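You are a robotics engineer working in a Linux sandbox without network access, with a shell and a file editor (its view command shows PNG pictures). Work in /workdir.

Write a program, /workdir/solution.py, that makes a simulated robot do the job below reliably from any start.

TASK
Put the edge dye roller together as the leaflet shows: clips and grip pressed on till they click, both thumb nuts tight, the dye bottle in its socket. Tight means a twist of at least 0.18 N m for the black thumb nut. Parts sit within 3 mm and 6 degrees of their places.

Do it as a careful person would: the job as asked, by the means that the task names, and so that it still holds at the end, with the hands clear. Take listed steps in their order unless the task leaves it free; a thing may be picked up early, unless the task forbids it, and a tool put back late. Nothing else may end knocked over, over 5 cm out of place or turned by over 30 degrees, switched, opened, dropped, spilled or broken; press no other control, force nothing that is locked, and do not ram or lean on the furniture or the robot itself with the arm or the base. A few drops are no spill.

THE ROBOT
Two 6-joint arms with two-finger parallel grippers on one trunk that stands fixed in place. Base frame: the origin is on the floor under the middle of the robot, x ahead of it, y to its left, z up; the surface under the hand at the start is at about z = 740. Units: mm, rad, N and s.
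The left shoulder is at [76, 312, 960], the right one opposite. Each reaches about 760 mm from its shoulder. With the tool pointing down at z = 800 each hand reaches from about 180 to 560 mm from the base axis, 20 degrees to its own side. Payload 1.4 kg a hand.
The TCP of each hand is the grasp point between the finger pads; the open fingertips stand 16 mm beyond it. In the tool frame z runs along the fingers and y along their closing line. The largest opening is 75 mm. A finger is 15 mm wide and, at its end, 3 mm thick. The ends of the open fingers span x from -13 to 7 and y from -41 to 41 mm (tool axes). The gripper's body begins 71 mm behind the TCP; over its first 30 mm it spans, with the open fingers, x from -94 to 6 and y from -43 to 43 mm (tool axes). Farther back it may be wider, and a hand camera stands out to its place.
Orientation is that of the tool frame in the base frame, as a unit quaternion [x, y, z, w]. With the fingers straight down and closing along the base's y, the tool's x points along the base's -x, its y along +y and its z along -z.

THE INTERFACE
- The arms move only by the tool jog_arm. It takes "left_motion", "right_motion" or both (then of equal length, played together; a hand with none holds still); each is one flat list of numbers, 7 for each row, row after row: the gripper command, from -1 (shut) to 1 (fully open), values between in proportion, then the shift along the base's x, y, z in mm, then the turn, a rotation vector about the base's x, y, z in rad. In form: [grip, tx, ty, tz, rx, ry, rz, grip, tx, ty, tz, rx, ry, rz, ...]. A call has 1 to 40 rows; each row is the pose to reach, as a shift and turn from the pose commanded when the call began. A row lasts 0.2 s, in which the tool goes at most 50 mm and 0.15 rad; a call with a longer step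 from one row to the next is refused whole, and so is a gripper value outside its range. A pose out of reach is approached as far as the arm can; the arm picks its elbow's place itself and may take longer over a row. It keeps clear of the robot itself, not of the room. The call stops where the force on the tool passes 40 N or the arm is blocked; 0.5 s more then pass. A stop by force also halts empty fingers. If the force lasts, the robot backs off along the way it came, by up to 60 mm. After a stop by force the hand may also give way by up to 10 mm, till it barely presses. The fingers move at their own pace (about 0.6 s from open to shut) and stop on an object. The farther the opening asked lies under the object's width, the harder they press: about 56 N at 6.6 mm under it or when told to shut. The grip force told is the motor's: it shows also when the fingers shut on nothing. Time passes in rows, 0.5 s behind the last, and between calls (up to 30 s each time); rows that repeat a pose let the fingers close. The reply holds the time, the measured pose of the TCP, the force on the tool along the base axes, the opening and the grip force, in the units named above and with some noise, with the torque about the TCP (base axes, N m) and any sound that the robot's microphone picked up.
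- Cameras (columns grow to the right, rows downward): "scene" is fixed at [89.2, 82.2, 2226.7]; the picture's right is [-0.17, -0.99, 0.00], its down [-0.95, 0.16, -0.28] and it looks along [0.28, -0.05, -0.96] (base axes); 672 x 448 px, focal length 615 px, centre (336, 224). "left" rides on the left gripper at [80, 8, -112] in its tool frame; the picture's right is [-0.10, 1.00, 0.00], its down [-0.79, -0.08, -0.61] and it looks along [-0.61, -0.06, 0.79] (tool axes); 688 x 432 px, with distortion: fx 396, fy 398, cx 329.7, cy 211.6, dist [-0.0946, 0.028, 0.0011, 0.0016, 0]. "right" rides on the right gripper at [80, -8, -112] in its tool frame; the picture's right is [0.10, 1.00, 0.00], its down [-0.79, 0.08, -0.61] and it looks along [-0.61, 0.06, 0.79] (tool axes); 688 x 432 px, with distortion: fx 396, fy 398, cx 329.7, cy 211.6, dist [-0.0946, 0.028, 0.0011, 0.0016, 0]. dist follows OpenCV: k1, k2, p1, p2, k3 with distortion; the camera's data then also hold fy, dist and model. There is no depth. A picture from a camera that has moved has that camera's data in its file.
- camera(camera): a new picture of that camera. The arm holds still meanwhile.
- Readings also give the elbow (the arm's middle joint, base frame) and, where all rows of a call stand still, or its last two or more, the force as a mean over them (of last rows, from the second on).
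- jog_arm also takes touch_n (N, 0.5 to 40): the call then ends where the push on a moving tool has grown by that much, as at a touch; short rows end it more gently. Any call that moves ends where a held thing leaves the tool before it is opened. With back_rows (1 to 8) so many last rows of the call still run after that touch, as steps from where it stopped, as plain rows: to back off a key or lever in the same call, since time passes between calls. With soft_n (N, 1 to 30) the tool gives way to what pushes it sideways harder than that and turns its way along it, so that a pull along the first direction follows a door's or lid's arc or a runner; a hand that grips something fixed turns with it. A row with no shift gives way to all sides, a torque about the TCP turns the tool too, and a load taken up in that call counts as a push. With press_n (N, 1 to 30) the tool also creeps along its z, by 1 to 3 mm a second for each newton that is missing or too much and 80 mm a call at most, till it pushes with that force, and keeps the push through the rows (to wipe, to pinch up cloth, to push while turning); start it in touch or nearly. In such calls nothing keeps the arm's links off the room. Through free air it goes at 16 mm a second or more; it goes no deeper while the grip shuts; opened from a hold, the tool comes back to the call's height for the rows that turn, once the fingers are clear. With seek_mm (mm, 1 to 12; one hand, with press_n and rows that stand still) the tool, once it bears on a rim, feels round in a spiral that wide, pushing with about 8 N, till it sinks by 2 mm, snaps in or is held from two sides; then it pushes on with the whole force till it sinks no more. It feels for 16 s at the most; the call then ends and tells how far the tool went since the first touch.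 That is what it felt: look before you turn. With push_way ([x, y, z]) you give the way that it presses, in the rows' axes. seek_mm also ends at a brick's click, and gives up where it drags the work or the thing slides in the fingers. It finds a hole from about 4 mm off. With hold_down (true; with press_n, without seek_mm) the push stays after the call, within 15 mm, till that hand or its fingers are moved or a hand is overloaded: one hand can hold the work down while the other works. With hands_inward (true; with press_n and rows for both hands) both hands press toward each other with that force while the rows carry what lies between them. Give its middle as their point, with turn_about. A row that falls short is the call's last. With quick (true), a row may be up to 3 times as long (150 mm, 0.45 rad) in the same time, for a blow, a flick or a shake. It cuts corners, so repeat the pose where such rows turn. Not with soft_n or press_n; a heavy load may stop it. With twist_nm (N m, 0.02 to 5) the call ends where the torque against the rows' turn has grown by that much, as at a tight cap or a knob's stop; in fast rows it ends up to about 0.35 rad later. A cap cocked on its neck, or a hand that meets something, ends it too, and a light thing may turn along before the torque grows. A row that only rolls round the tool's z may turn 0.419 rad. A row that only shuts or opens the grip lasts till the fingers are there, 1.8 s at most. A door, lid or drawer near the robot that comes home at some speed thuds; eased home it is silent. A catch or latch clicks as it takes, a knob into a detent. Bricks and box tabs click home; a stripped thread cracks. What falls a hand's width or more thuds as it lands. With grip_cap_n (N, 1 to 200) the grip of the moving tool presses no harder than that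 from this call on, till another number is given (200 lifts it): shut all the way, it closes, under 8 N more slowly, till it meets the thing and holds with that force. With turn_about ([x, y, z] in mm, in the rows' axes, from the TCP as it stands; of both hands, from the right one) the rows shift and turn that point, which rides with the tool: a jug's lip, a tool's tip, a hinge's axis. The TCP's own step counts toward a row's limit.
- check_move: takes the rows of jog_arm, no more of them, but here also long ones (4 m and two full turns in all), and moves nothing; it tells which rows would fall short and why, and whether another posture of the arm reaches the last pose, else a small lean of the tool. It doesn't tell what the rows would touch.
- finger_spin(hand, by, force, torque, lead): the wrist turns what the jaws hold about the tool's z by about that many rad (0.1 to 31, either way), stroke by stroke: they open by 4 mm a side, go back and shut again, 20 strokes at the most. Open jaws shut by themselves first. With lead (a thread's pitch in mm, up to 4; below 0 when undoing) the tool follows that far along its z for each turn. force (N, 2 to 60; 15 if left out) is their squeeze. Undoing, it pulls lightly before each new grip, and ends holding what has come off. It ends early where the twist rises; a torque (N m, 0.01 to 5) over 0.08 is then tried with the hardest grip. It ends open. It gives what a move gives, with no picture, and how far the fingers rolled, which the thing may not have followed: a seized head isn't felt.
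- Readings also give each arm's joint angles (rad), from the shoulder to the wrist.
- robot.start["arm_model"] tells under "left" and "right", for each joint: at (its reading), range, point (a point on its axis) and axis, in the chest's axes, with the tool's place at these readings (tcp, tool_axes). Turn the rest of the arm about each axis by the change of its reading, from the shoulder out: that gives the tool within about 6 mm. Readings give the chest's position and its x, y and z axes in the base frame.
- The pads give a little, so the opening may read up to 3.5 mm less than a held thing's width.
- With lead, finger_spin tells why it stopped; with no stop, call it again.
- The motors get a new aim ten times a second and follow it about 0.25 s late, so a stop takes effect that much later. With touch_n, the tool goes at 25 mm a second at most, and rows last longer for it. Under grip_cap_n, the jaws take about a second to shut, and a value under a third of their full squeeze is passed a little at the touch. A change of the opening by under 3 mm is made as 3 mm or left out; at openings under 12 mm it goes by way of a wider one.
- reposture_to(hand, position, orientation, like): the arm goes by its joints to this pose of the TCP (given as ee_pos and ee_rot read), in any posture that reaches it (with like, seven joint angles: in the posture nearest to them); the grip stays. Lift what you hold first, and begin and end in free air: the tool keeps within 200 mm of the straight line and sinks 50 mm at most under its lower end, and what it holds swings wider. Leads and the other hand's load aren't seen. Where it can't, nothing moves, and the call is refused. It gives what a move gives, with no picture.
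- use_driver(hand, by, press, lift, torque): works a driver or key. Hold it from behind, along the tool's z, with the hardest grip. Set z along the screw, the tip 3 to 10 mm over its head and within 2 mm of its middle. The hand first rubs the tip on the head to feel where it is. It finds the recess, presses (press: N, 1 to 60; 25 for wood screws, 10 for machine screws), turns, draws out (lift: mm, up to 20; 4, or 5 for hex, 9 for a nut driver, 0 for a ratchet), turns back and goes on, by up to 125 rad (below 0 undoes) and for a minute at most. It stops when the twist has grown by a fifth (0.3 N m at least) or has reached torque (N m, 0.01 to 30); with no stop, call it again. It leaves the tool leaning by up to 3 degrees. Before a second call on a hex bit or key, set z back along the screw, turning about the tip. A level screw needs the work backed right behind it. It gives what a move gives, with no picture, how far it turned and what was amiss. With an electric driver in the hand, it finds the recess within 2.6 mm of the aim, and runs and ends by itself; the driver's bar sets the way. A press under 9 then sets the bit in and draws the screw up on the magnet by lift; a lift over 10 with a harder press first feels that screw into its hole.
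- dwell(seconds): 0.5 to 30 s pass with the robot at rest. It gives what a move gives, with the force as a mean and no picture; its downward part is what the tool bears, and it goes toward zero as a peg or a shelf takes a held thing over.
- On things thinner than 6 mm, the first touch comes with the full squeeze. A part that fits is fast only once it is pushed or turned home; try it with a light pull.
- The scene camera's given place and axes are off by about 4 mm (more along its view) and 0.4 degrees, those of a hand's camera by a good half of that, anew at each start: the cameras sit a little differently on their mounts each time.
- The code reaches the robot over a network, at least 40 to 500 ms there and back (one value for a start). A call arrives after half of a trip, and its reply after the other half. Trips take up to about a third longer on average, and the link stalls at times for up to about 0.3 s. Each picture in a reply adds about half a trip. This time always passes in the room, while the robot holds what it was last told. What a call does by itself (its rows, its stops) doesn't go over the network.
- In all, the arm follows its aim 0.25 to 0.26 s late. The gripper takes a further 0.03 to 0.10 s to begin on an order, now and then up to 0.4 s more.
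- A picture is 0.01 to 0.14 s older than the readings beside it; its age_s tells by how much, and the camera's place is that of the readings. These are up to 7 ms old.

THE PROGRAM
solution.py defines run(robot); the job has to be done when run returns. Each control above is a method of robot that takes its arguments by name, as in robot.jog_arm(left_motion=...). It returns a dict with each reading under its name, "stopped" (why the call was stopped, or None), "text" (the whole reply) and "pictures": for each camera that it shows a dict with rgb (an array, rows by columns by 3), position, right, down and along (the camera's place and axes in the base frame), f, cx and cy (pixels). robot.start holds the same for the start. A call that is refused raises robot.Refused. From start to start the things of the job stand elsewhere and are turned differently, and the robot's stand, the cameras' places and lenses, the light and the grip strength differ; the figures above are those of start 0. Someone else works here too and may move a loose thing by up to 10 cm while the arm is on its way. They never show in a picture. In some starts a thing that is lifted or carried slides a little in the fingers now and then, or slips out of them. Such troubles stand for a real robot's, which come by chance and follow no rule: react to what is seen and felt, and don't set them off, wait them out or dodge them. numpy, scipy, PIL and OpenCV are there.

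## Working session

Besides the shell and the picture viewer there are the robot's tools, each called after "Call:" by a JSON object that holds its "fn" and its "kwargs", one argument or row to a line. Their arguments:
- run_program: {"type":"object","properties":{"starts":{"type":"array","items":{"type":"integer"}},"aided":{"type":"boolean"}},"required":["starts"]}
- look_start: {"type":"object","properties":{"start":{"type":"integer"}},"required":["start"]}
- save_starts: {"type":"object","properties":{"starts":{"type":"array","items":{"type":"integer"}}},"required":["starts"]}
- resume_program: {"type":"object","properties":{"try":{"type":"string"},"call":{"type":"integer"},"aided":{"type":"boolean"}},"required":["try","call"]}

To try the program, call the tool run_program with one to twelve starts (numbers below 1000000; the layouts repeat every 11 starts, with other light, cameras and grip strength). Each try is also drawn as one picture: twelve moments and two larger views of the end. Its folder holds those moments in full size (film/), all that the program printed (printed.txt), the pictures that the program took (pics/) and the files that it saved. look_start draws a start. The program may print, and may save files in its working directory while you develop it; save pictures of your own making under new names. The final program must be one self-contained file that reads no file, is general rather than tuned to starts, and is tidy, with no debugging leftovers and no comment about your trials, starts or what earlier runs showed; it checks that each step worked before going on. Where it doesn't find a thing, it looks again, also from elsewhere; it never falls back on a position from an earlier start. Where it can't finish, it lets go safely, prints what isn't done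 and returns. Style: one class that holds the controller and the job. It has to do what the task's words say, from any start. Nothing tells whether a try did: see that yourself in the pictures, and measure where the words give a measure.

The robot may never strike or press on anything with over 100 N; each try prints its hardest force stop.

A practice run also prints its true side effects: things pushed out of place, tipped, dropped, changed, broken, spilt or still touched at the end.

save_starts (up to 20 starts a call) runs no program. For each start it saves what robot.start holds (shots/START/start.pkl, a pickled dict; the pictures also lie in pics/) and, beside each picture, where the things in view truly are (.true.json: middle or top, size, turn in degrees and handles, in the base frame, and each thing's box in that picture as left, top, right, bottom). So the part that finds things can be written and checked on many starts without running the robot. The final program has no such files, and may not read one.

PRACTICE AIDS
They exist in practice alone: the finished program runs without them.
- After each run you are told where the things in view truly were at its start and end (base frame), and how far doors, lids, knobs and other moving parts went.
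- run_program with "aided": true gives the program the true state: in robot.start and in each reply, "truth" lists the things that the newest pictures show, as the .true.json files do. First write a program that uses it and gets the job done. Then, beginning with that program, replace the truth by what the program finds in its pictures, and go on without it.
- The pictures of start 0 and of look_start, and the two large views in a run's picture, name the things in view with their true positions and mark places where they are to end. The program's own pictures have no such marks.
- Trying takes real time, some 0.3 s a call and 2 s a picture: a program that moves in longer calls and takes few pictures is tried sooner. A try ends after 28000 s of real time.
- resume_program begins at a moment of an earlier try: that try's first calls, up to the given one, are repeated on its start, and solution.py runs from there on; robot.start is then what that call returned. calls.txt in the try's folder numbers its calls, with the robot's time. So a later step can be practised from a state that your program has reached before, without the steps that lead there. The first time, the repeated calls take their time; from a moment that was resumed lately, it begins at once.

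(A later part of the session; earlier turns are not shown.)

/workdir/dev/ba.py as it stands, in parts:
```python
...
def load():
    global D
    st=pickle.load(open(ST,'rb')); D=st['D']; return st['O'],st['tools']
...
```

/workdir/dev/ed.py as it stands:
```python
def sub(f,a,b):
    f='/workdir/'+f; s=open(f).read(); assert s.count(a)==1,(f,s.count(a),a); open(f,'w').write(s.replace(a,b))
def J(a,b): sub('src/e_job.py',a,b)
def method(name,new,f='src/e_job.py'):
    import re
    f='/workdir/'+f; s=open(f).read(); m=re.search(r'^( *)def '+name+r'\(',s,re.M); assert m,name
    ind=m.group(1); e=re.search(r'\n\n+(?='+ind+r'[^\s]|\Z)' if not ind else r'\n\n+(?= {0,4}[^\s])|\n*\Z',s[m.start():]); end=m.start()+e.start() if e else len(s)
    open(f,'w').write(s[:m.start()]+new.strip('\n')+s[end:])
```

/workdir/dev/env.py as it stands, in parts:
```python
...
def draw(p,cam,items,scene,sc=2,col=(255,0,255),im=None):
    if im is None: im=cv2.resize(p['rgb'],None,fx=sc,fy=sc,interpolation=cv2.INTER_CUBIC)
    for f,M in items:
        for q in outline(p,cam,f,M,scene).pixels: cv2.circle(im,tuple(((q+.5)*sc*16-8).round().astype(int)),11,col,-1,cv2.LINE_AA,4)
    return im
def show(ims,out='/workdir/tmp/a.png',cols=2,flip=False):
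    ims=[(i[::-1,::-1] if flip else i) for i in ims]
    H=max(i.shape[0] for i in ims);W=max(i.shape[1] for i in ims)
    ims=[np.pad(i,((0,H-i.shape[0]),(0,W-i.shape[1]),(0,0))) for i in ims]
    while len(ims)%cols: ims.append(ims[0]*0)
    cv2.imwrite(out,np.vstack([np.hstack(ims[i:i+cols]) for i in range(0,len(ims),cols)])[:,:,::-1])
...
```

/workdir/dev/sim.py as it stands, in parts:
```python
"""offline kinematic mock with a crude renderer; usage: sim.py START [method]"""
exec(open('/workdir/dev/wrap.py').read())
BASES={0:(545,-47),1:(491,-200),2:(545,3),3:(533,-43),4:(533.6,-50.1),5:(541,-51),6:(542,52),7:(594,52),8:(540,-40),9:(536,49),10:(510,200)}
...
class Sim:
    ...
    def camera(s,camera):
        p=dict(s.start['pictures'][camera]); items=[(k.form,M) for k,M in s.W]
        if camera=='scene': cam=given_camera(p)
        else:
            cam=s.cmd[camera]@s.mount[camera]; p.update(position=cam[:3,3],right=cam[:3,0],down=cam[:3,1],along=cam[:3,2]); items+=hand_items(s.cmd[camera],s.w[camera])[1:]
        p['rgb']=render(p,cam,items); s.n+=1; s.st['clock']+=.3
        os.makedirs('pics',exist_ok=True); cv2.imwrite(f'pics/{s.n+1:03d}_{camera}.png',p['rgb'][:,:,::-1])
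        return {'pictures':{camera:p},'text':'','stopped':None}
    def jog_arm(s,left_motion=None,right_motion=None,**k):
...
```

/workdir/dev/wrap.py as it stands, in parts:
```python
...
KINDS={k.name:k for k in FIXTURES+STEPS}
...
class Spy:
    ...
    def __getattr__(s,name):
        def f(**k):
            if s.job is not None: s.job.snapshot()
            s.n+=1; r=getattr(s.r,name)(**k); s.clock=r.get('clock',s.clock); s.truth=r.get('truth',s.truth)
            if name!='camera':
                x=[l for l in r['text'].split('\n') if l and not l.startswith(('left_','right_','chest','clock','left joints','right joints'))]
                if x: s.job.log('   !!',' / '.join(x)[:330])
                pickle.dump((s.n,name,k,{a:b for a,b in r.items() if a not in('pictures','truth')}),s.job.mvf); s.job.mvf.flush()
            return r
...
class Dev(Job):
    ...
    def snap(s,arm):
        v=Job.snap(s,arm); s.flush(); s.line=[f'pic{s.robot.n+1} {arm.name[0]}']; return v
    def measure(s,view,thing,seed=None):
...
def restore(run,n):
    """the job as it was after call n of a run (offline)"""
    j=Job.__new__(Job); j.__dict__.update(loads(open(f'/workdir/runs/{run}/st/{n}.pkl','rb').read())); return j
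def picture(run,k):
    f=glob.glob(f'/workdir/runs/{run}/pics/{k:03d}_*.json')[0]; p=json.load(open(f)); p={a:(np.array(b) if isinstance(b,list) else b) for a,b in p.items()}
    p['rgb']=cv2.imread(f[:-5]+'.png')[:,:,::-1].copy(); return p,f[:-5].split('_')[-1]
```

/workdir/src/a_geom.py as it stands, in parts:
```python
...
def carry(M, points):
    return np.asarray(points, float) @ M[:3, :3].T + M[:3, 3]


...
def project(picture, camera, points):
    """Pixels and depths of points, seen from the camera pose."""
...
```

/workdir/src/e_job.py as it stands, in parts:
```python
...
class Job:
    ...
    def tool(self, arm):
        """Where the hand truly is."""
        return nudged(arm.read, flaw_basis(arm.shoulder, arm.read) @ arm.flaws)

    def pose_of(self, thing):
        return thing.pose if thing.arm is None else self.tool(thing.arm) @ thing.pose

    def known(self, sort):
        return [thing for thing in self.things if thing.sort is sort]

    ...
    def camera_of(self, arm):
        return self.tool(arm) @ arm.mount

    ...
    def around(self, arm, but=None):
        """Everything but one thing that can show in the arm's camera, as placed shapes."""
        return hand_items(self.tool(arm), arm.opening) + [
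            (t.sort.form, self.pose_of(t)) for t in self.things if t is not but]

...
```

Call:
{"fn": "run_program", "kwargs": {
  "starts": [0,1,6,8,10]
}}

```text
start 0: the program ran to its end; ended at 283 s after 122 calls; force stops 0; side effects: none; picture: runs/011_start0/film.png
truly, at the start (base frame, mm): dye trough middle [550.0, 440.0, 759.0], turned 3.0 degrees; small dye bottle middle [471.0, 356.0, 797.0], turned 77.0 degrees; bearing cheek middle [480.0, 293.0, 772.0], turned -100.0 degrees; bearing cheek middle [470.0, 233.0, 772.0], turned -100.0 degrees; black wiper bar middle [562.0, 238.0, 761.0], turned -100.0 degrees; brass roller middle [497.0, -286.0, 781.0], turned -180.0 degrees; steel work plate middle [547.0, -423.0, 763.0], turned -90.0 degrees; blue guide fence middle [548.0, -497.0, 771.0], turned -90.0 degrees; red bearing clip middle [428.0, 35.0, 747.0], turned 153.0 degrees; red bearing clip middle [653.0, 175.0, 747.0], turned -17.0 degrees; black turning grip middle [586.0, -241.0, 765.0], turned -90.0 degrees; black thumb nut middle [352.0, -235.0, 752.0], turned -77.0 degrees; black thumb nut middle [682.0, -122.0, 752.0], turned -34.0 degrees; roller parts board middle [505.0, 263.0, 750.0], turned -100.0 degrees; roller rest middle [547.0, -372.0, 762.0], turned -90.0 degrees
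truly, at the end (base frame, mm): dye trough middle [550.0, 440.0, 759.0], turned 3.0 degrees; small dye bottle middle [471.0, 356.0, 797.0], turned 77.0 degrees; bearing cheek middle [480.0, 293.0, 772.0], turned -100.0 degrees; bearing cheek middle [470.0, 233.0, 772.0], turned -100.0 degrees; black wiper bar middle [562.0, 238.0, 761.0], turned -100.0 degrees; brass roller middle [497.0, -286.0, 781.0], turned -180.0 degrees; steel work plate middle [547.0, -423.0, 763.0], turned -90.0 degrees; blue guide fence middle [548.0, -497.0, 771.0], turned -90.0 degrees; red bearing clip middle [428.0, 35.0, 747.0], turned 153.0 degrees; red bearing clip middle [653.0, 175.0, 747.0], turned -17.0 degrees; black turning grip middle [586.0, -241.0, 765.0], turned -90.0 degrees; black thumb nut middle [352.0, -235.0, 752.0], turned -77.0 degrees; black thumb nut middle [682.0, -122.0, 752.0], turned -34.0 degrees; roller parts board middle [505.0, 263.0, 750.0], turned -100.0 degrees; leaflet middle [855.0, 58.0, 873.0], turned -97.0 degrees

start 1: the program ran to its end; ended at 119 s after 45 calls; force stops 0; side effects: none; picture: runs/011_start1/film.png
truly, at the start (base frame, mm): dye trough middle [259.0, 140.0, 754.0], turned -148.0 degrees; small dye bottle middle [390.0, -31.0, 756.0], turned -178.0 degrees; bearing cheek middle [548.0, 149.0, 772.0], turned -105.0 degrees; bearing cheek middle [533.0, 91.0, 772.0], turned -105.0 degrees; black wiper bar middle [625.0, 87.0, 761.0], turned -105.0 degrees; brass roller middle [427.0, -437.0, 781.0], turned 166.0 degrees; steel work plate middle [442.0, -582.0, 763.0], turned -104.0 degrees; blue guide fence middle [425.0, -654.0, 771.0], turned -104.0 degrees; red bearing clip middle [446.0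, -318.0, 747.0], turned 143.0 degrees; red bearing clip middle [655.0, 43.0, 747.0], turned 115.0 degrees; black turning grip middle [524.0, -415.0, 765.0], turned -104.0 degrees; black thumb nut middle [344.0, -206.0, 752.0], turned -35.0 degrees; black thumb nut middle [667.0, -337.0, 752.0], turned -46.0 degrees; roller rest middle [454.0, -533.0, 762.0], turned -104.0 degrees
truly, at the end (base frame, mm): dye trough middle [259.0, 140.0, 754.0], turned -148.0 degrees; small dye bottle middle [390.0, -31.0, 756.0], turned -178.0 degrees; bearing cheek middle [548.0, 149.0, 772.0], turned -105.0 degrees; bearing cheek middle [533.0, 91.0, 772.0], turned -105.0 degrees; black wiper bar middle [625.0, 87.0, 761.0], turned -105.0 degrees; brass roller middle [427.0, -437.0, 781.0], turned 166.0 degrees; steel work plate middle [442.0, -582.0, 763.0], turned -104.0 degrees; blue guide fence middle [425.0, -654.0, 771.0], turned -104.0 degrees; red bearing clip middle [446.0, -318.0, 747.0], turned 143.0 degrees; red bearing clip middle [655.0, 43.0, 747.0], turned 115.0 degrees; black turning grip middle [524.0, -415.0, 765.0], turned -104.0 degrees; black thumb nut middle [344.0, -206.0, 752.0], turned -35.0 degrees; black thumb nut middle [667.0, -337.0, 752.0], turned -46.0 degrees; roller rest middle [454.0, -533.0, 762.0], turned -104.0 degrees; leaflet middle [852.0, -221.0, 873.0], turned -93.0 degrees; roller parts board middle [571.0, 117.0, 750.0], turned -105.0 degrees

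start 6: the program ran to its end; ended at 114 s after 61 calls; force stops 0; side effects: none; picture: runs/011_start6/film.png
truly, at the start (base frame, mm): dye trough middle [652.0, 233.0, 754.0], turned -86.0 degrees; small dye bottle middle [470.0, 131.0, 768.0], turned 14.0 degrees; bearing cheek middle [398.0, 354.0, 772.0], turned -80.0 degrees; bearing cheek middle [409.0, 295.0, 772.0], turned -80.0 degrees; black wiper bar middle [494.0, 330.0, 761.0], turned -80.0 degrees; brass roller middle [416.0, -182.0, 781.0], turned 152.0 degrees; steel work plate middle [396.0, -326.0, 763.0], turned -118.0 degrees; blue guide fence middle [361.0, -392.0, 771.0], turned -118.0 degrees; red bearing clip middle [426.0, 52.0, 747.0], turned -35.0 degrees; red bearing clip middle [424.0, 232.0, 756.0], turned 30.0 degrees; black turning grip middle [516.0, -184.0, 765.0], turned -118.0 degrees; black thumb nut middle [682.0, 114.0, 752.0], turned -48.0 degrees; black thumb nut middle [654.0, -62.0, 752.0], turned -104.0 degrees; roller parts board middle [432.0, 334.0, 750.0], turned -80.0 degrees; roller rest middle [419.0, -281.0, 762.0], turned -118.0 degrees
truly, at the end (base frame, mm): dye trough middle [652.0, 233.0, 754.0], turned -86.0 degrees; small dye bottle middle [470.0, 131.0, 768.0], turned 14.0 degrees; bearing cheek middle [398.0, 354.0, 772.0], turned -80.0 degrees; bearing cheek middle [409.0, 295.0, 772.0], turned -80.0 degrees; black wiper bar middle [494.0, 330.0, 761.0], turned -80.0 degrees; brass roller middle [416.0, -182.0, 781.0], turned 152.0 degrees; steel work plate middle [396.0, -326.0, 763.0], turned -118.0 degrees; blue guide fence middle [361.0, -392.0, 771.0], turned -118.0 degrees; red bearing clip middle [426.0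, 52.0, 747.0], turned -35.0 degrees; red bearing clip middle [424.0, 232.0, 756.0], turned 30.0 degrees; black turning grip middle [516.0, -184.0, 765.0], turned -118.0 degrees; black thumb nut middle [682.0, 114.0, 752.0], turned -48.0 degrees; black thumb nut middle [654.0, -62.0, 752.0], turned -104.0 degrees; roller parts board middle [432.0, 334.0, 750.0], turned -80.0 degrees
Traceback (most recent call last):
  File "<string>", line 56, in go
  File "/workdir/src/e_job.py", line 379, in survey
    self.find(sort)
    ~~~~~~~~~^^^^^^
  File "<string>", line 53, in find
  File "/workdir/src/e_job.py", line 374, in find
    raise RuntimeError(f'no {sort.name} can be found')
RuntimeError: no base can be found

start 8: the program ran to its end; ended at 123 s after 60 calls; force stops 0; side effects: none; picture: runs/011_start8/film.png
truly, at the start (base frame, mm): dye trough middle [364.0, 333.0, 763.0], turned 103.0 degrees; small dye bottle middle [673.0, 212.0, 789.0], turned 105.0 degrees; bearing cheek middle [447.0, 252.0, 772.0], turned -75.0 degrees; bearing cheek middle [463.0, 194.0, 772.0], turned -75.0 degrees; black wiper bar middle [544.0, 237.0, 761.0], turned -75.0 degrees; brass roller middle [409.0, -231.0, 781.0], turned 167.0 degrees; steel work plate middle [425.0, -376.0, 763.0], turned -103.0 degrees; blue guide fence middle [407.0, -448.0, 771.0], turned -103.0 degrees; red bearing clip middle [418.0, 8.0, 747.0], turned -54.0 degrees; red bearing clip middle [552.0, 435.0, 747.0], turned 111.0 degrees; black turning grip middle [506.0, -208.0, 765.0], turned -103.0 degrees; black thumb nut middle [650.0, -57.0, 752.0], turned 107.0 degrees; black thumb nut middle [616.0, -237.0, 752.0], turned -159.0 degrees; roller rest middle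 [437.0, -326.0, 762.0], turned -103.0 degrees; roller parts board middle [482.0, 236.0, 750.0], turned -75.0 degrees
truly, at the end (base frame, mm): dye trough middle [364.0, 333.0, 763.0], turned 103.0 degrees; small dye bottle middle [673.0, 212.0, 789.0], turned 105.0 degrees; bearing cheek middle [447.0, 252.0, 772.0], turned -75.0 degrees; bearing cheek middle [463.0, 194.0, 772.0], turned -75.0 degrees; black wiper bar middle [544.0, 237.0, 761.0], turned -75.0 degrees; brass roller middle [409.0, -231.0, 781.0], turned 167.0 degrees; steel work plate middle [425.0, -376.0, 763.0], turned -103.0 degrees; blue guide fence middle [407.0, -448.0, 771.0], turned -103.0 degrees; red bearing clip middle [418.0, 8.0, 747.0], turned -54.0 degrees; red bearing clip middle [552.0, 435.0, 747.0], turned 111.0 degrees; black turning grip middle [506.0, -208.0, 765.0], turned -103.0 degrees; black thumb nut middle [650.0, -57.0, 752.0], turned 107.0 degrees; black thumb nut middle [616.0, -237.0, 752.0], turned -159.0 degrees; roller parts board middle [482.0, 236.0, 750.0], turned -75.0 degrees
Traceback (most recent call last):
  File "<string>", line 56, in go
  File "/workdir/src/e_job.py", line 379, in survey
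    self.find(sort)
    ~~~~~~~~~^^^^^^
  File "<string>", line 53, in find
  File "/workdir/src/e_job.py", line 374, in find
    raise RuntimeError(f'no {sort.name} can be found')
RuntimeError: no base can be found

start 10: the program ran to its end; ended at 105 s after 41 calls; force stops 0; side effects: none; picture: runs/011_start10/film.png
truly, at the start (base frame, mm): dye trough middle [670.0, 349.0, 754.0], turned -100.0 degrees; small dye bottle middle [319.0, 294.0, 789.0], turned -51.0 degrees; bearing cheek middle [463.0, 554.0, 772.0], turned -86.0 degrees; bearing cheek middle [466.0, 495.0, 772.0], turned -86.0 degrees; black wiper bar middle [555.0, 520.0, 761.0], turned -86.0 degrees; brass roller middle [530.0, -15.0, 781.0], turned 157.0 degrees; steel work plate middle [522.0, -161.0, 763.0], turned -113.0 degrees; blue guide fence middle [493.0, -229.0, 771.0], turned -113.0 degrees; red bearing clip middle [384.0, 602.0, 747.0], turned 66.0 degrees; red bearing clip middle [423.0, 368.0, 748.0], turned 51.0 degrees; black turning grip middle [630.0, -9.0, 765.0], turned -113.0 degrees; black thumb nut middle [661.0, -49.0, 761.0], turned 64.0 degrees; black thumb nut middle [591.0, 104.0, 752.0], turned 33.0 degrees; roller rest middle [542.0, -114.0, 762.0], turned -113.0 degrees; roller parts board middle [494.0, 531.0, 750.0], turned -86.0 degrees
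truly, at the end (base frame, mm): dye trough middle [670.0, 349.0, 754.0], turned -100.0 degrees; small dye bottle middle [319.0, 294.0, 789.0], turned -51.0 degrees; bearing cheek middle [463.0, 554.0, 772.0], turned -86.0 degrees; bearing cheek middle [466.0, 495.0, 772.0], turned -86.0 degrees; black wiper bar middle [555.0, 520.0, 761.0], turned -86.0 degrees; brass roller middle [530.0, -15.0, 781.0], turned 157.0 degrees; steel work plate middle [522.0, -161.0, 763.0], turned -113.0 degrees; blue guide fence middle [493.0, -229.0, 771.0], turned -113.0 degrees; red bearing clip middle [384.0, 602.0, 747.0], turned 66.0 degrees; red bearing clip middle [423.0, 368.0, 748.0], turned 51.0 degrees; black turning grip middle [630.0, -9.0, 765.0], turned -113.0 degrees; black thumb nut middle [661.0, -49.0, 761.0], turned 64.0 degrees; black thumb nut middle [591.0, 104.0, 752.0], turned 33.0 degrees; roller parts board middle [494.0, 531.0, 750.0], turned -86.0 degrees
```

```bash
cd /workdir; grep -E "recog|FOUND|flaws|END|!!" runs/011_start1/log.txt runs/011_start10/log.txt -h | cut -c1-130; for s in 6 8; do head -5 runs/011_start$s/log.txt | cut -c1-150; done; grep -E "recog|FOUND" runs/011_start0/log.txt | head -12 | cut -c1-130
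cat > dev/ov.py <<'E'
"""ov.py run pic [pic..] : overlay of the belief after each picture; run:pic also allowed; env Z=zoom on thing name"""
exec(open('/workdir/dev/wrap.py').read())
ims=[]; run=None; sc=float(os.environ.get('S',1)); Zm=os.environ.get('Z')
for a in sys.argv[1:]:
    if not a.isdigit(): run=a; continue
    k=int(a); p,h=picture(run,k); j=restore(run,k-1); arm=j.arms[h=='right']; cam=j.camera_of(arm); sc_=j.around(arm)
    im=draw(p,cam,sc_[5:],sc_,sc) if not os.environ.get('RAW') else cv2.resize(p['rgb'],None,fx=sc,fy=sc,interpolation=cv2.INTER_CUBIC)
    if Zm:
        pt=j.tool(arm)[:3,3]+j.tool(arm)[:3,2]*14 if Zm=='tcp' else min((carry(j.pose_of(t),t.sort.middle) for t in j.known(KINDS[Zm])),key=lambda c:norm(c-j.tool(arm)[:3,3]))
        u,v=(project(p,cam,pt)[0]*sc).astype(int); W=int(os.environ.get('W',220)); im=np.pad(im,((W,W),(W,W),(0,0)))[max(v,0)+W//4:max(v,0)+2*W-W//4,max(u,0):max(u,0)+2*W]
    im=im[::-1,::-1].copy(); cv2.putText(im,f'{run} {k}',(4,16),0,.5,(255,255,0),1); ims.append(im)
show(ims,cols=int(os.environ.get('C',2)))
E
timeout 100 python3 dev/ov.py 011_start6 6 8 011_start8 6 011_start0 6
```

```text
[5 11s] recognise base (485 -200 784) 45 0.78 (486.6 -190.8 741.7)(1.3 -1.3 1.3) 
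[7 14s] FOUND base (477.1 -198.6 740.0)(1.3 -0.1 0.1)
[10 23s] recognise parts board (570 112 750) 45 0.68 (566.5 114.2 741.0)(-14.8 0.0 0.2) 
[12 26s] FOUND parts board (566.3 113.9 740.0)(-14.8 0.0 0.0)
[15 35s] recognise roller rest (456 -532 762) 45 0.44 (447.8 -542.4 742.4)(-14.0 -0.9 -2.0) 
[17 37s] FOUND roller rest (447.1 -541.2 740.1)(-13.6 -0.0 -0.2)
[19 42s] recognise bottle (391 -28 756) 45 0.62 (385.4 -80.8 755.1)(-178.7 0.2 90.4) 
[21 45s] FOUND bottle (384.1 -80.5 755.8)(-179.0 -0.0 90.2)
[24 58s] recognise trough (258 136 754) 45 0.75 (256.0 137.1 736.3)(121.1 0.3 -0.4) 
[26 60s] FOUND trough (254.5 136.9 739.3)(121.0 0.0 0.1)
[29 74s] recognise nut (669 -338 752) 45 0.76 (657.7 -346.2 740.9)(1.5 -0.3 -0.3) 
[31 78s] FOUND nut (656.7 -346.5 740.0)(1.4 -0.1 -0.1)
[33 85s] recognise nut (346 -207 752) 45 0.74 (335.5 -209.2 740.4)(-5.2 -0.2 0.1) 
[35 88s] FOUND nut (335.9 -208.8 740.2)(9.9 -0.1 0.1)
[38 102s] recognise clip (660 45 754) 45 0.69 (650.1 38.0 740.0)(25.0 -0.0 -0.0) 
[40 104s] FOUND clip (649.9 38.5 740.0)(24.9 0.0 -0.0)
[43 116s] recognise clip (448 -318 747) 45 0.54 (435.6 -323.0 739.8)(53.1 -0.2 -0.0) 
[45 119s] FOUND clip (435.5 -323.2 739.8)(52.9 -0.1 -0.1)
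[45 119s] END cpu 15
[45 119s] left flaws (-0.5 -0.7 -0.1 1.1 -0.4 -1.0 -1.1 0.2 -0.9 -1.1)
[45 119s] right flaws (-0.4 -0.9 0.4 1.8 -1.3 -1.1 -0.8 -1.2 -1.6 0.6)
[5 11s] recognise base (475 200 784) 45 0.80 (482.6 191.3 740.0)(-1.8 -0.2 -1.2) 
[7 14s] FOUND base (480.6 199.5 740.0)(-1.1 -0.0 -0.0)
[9 20s] recognise parts board (490 528 750) 45 0.61 (491.1 533.7 740.9)(2.5 -0.1 0.3) 
[11 22s] FOUND parts board (488.8 533.1 740.1)(3.6 -0.0 0.1)
[14 32s] recognise roller rest (533 -112 762) 45 0.50 (534.9 -116.5 741.2)(-23.6 0.1 -0.3) 
[16 34s] FOUND roller rest (533.9 -117.5 740.1)(-23.7 0.0 -0.0)
[19 44s] recognise bottle (315 294 788) 45 0.61 (312.2 291.5 741.5)(3.5 0.1 -0.1) 
[21 48s] FOUND bottle (313.7 291.2 740.4)(-6.3 -0.2 -0.2)
[23 53s] recognise trough (789 240 754) 45 0.58 (827.9 200.2 737.4)(164.2 -5.7 4.4) askew
[23 53s] FOUND trough (830.4 199.8 738.3)(164.3 -5.3 4.4)
[25 59s] recognise nut (584 104 752) 45 0.79 (585.5 99.2 740.2)(1.3 -0.1 -0.1) 
[27 62s] FOUND nut (586.1 99.5 739.8)(12.8 -0.1 -0.1)
[30 76s] recognise nut (658 -52 752) 45 0.78 (656.1 -52.5 749.2)(0.6 -0.4 -0.0) 
[32 80s] recognise nut (656 -53 761) 35 0.76 (653.8 -57.3 748.7)(0.0 -0.2 -0.1) 
[32 80s] FOUND nut (653.9 -57.5 748.4)(-19.4 -0.0 -0.0)
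[35 93s] recognise clip (417 369 747) 45 0.58 (421.2 363.1 741.6)(139.9 28.0 0.0) 
[37 96s] FOUND clip (421.6 363.4 741.3)(139.8 28.0 0.0)
[39 102s] recognise clip (382 599 748) 45 0.58 (381.0 600.9 739.8)(-24.9 -0.2 0.0) 
[41 105s] FOUND clip (381.7 600.9 739.9)(-25.1 -0.1 0.0)
[41 105s] END cpu 16
[41 105s] left flaws (-0.7 -1.1 0.5 0.4 1.3 1.8 -1.6 -0.4 -1.9 -1.0)
[41 105s] right flaws (-1.1 -0.2 -0.1 2.2 0.4 -0.6 -0.6 -1.5 -2.5 0.1)
       pic6 l
[5 13s] recognise base (532 59 784) 45 0.40 (523.5 56.5 732.9)(1.6 0.6 3.5) 
       pic8 l
[7 15s] recognise base (508 -37 784) 45 0.19 (523.6 -9.7 732.4)(-9.4 0.5 -0.7) 
       pic11 r
       pic6 r
[5 12s] recognise base (526 -49 784) 45 0.40 (543.2 -27.4 746.3)(-1.6 -0.7 0.8) 
       pic9 l
[8 20s] recognise base (399 691 784) 45 0.13 (390.1 694.1 738.6)(-3.2 -0.6 0.1) 
       pic11 l
[5 13s] recognise base (545 -45 784) 45 0.78 (538.2 -34.8 748.3)(2.7 -2.9 1.1) 
[7 16s] FOUND base (519.3 -44.0 740.0)(2.5 -0.1 0.1)
[10 26s] recognise parts board (514 269 750) 45 0.64 (505.7 251.3 742.8)(-9.8 0.1 0.4) 
[12 29s] FOUND parts board (506.3 249.6 740.1)(-9.9 0.0 -0.0)
[15 38s] recognise roller rest (554 -362 762) 45 0.41 (534.1 -383.4 741.6)(-1.2 -0.2 -0.7) 
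[17 41s] recognise roller rest (542 -183 762) 45 0.14 (462.6 -158.9 751.1)(0.5 0.1 -0.1) 
[20 49s] recognise roller rest (524 265 762) 45 0.14 (529.1 202.4 748.1)(17.9 0.1 -0.1) 
[22 53s] recognise roller rest (748 11 762) 45 0.16 (772.6 -14.0 739.4)(-0.2 0.1 0.1) 
[25 63s] recognise roller rest (427 -353 762) 45 0.15 (476.4 -376.0 738.8)(7.0 -0.1 0.2) 
[28 72s] recognise roller rest (627 140 762) 45 0.09 (551.3 122.2 748.3)(-5.3 -0.1 0.1) 
[31 79s] recognise roller rest (310 -600 740) 130 0.07 (437.7 -468.2 740.0)(22.7 -0.0 -0.1) 
[33 83s] recognise roller rest (510 -600 740) 130 0.10 (529.4 -627.6 740.8)(-0.7 -0.3 -0.4) Traceback (most recent call last):
  File "/workdir/dev/ov.py", line 6, in <module>
    k=int(a); p,h=picture(run,k); j=restore(run,k-1); arm=j.arms[h=='right']; cam=j.camera_of(arm); sc_=j.around(arm)
                  ~~~~~~~^^^^^^^
  File "<string>", line 64, in picture
IndexError: list index out of range
```

```bash
cd /workdir; ls runs/011_start6/pics | grep png | head -12 | tr '\n' ' '; head -12 runs/011_start6/calls.txt | tr '\n' ';'
```

```text
000_left.png 000_right.png 000_scene.png 004_scene.png 007_left.png 009_left.png 013_right.png 015_right.png 018_right.png 022_left.png 026_right.png 028_right.png 1 3.1 s jog_arm;2 7.7 s jog_arm;3 7.8 s camera;4 13.2 s jog_arm;5 13.3 s camera;6 15.4 s jog_arm;7 15.5 s camera;8 21.0 s jog_arm;9 22.8 s jog_arm;10 22.9 s camera;11 25.8 s jog_arm;12 25.9 s camera;
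```

```bash
cd /workdir; python3 - <<'E'
import sys; sys.path.insert(0,'/workdir/dev')
from ed import *
s=open('dev/wrap.py').read(); i=s.index('def picture(run,k)')
open('dev/wrap.py','w').write(s[:i]+'''def picture(run,k):
    d=f'/workdir/runs/{run}'
    if os.path.exists(f'{d}/st/p{k}.pkl'):
        p,h=pickle.load(open(f'{d}/st/p{k}.pkl','rb')); p['rgb']=cv2.imdecode(p['rgb'],1); return p,h
    calls=[int(l.split()[0]) for l in open(d+'/calls.txt') if 'camera' in l]
    f=[x for x in sorted(glob.glob(d+'/pics/*.json')) if '/000_' not in x and 'true' not in x][calls.index(k)]; p=json.load(open(f)); p={a:(np.array(b) if isinstance(b,list) else b) for a,b in p.items()}
    p['rgb']=cv2.imread(f[:-5]+'.png')[:,:,::-1].copy(); return p,f[:-5].split('_')[-1]
''')
sub('dev/wrap.py',"            if name!='camera':","""            if name=='camera' and s.job is not None:
                p=r['pictures'][k['camera']]; pickle.dump((dict(p,rgb=cv2.imencode('.png',p['rgb'],[cv2.IMWRITE_PNG_COMPRESSION,1])[1]),k['camera']),open(f'st/p{s.n}.pkl','wb'))
            if name!='camera':""")
sub('dev/wrap.py',"pic{s.robot.n+1}","pic{s.robot.n}")
sub('dev/ov.py',"restore(run,k-1)","restore(run,k)")
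sub('dev/sim.py',"""        os.makedirs('pics',exist_ok=True); cv2.imwrite(f'pics/{s.n+1:03d}_{camera}.png',p['rgb'][:,:,::-1])
""","")
E
timeout 100 python3 dev/ov.py 011_start6 5 011_start8 5 011_start0 5 15 011_start10 23 32
```

```text
(no output)
```

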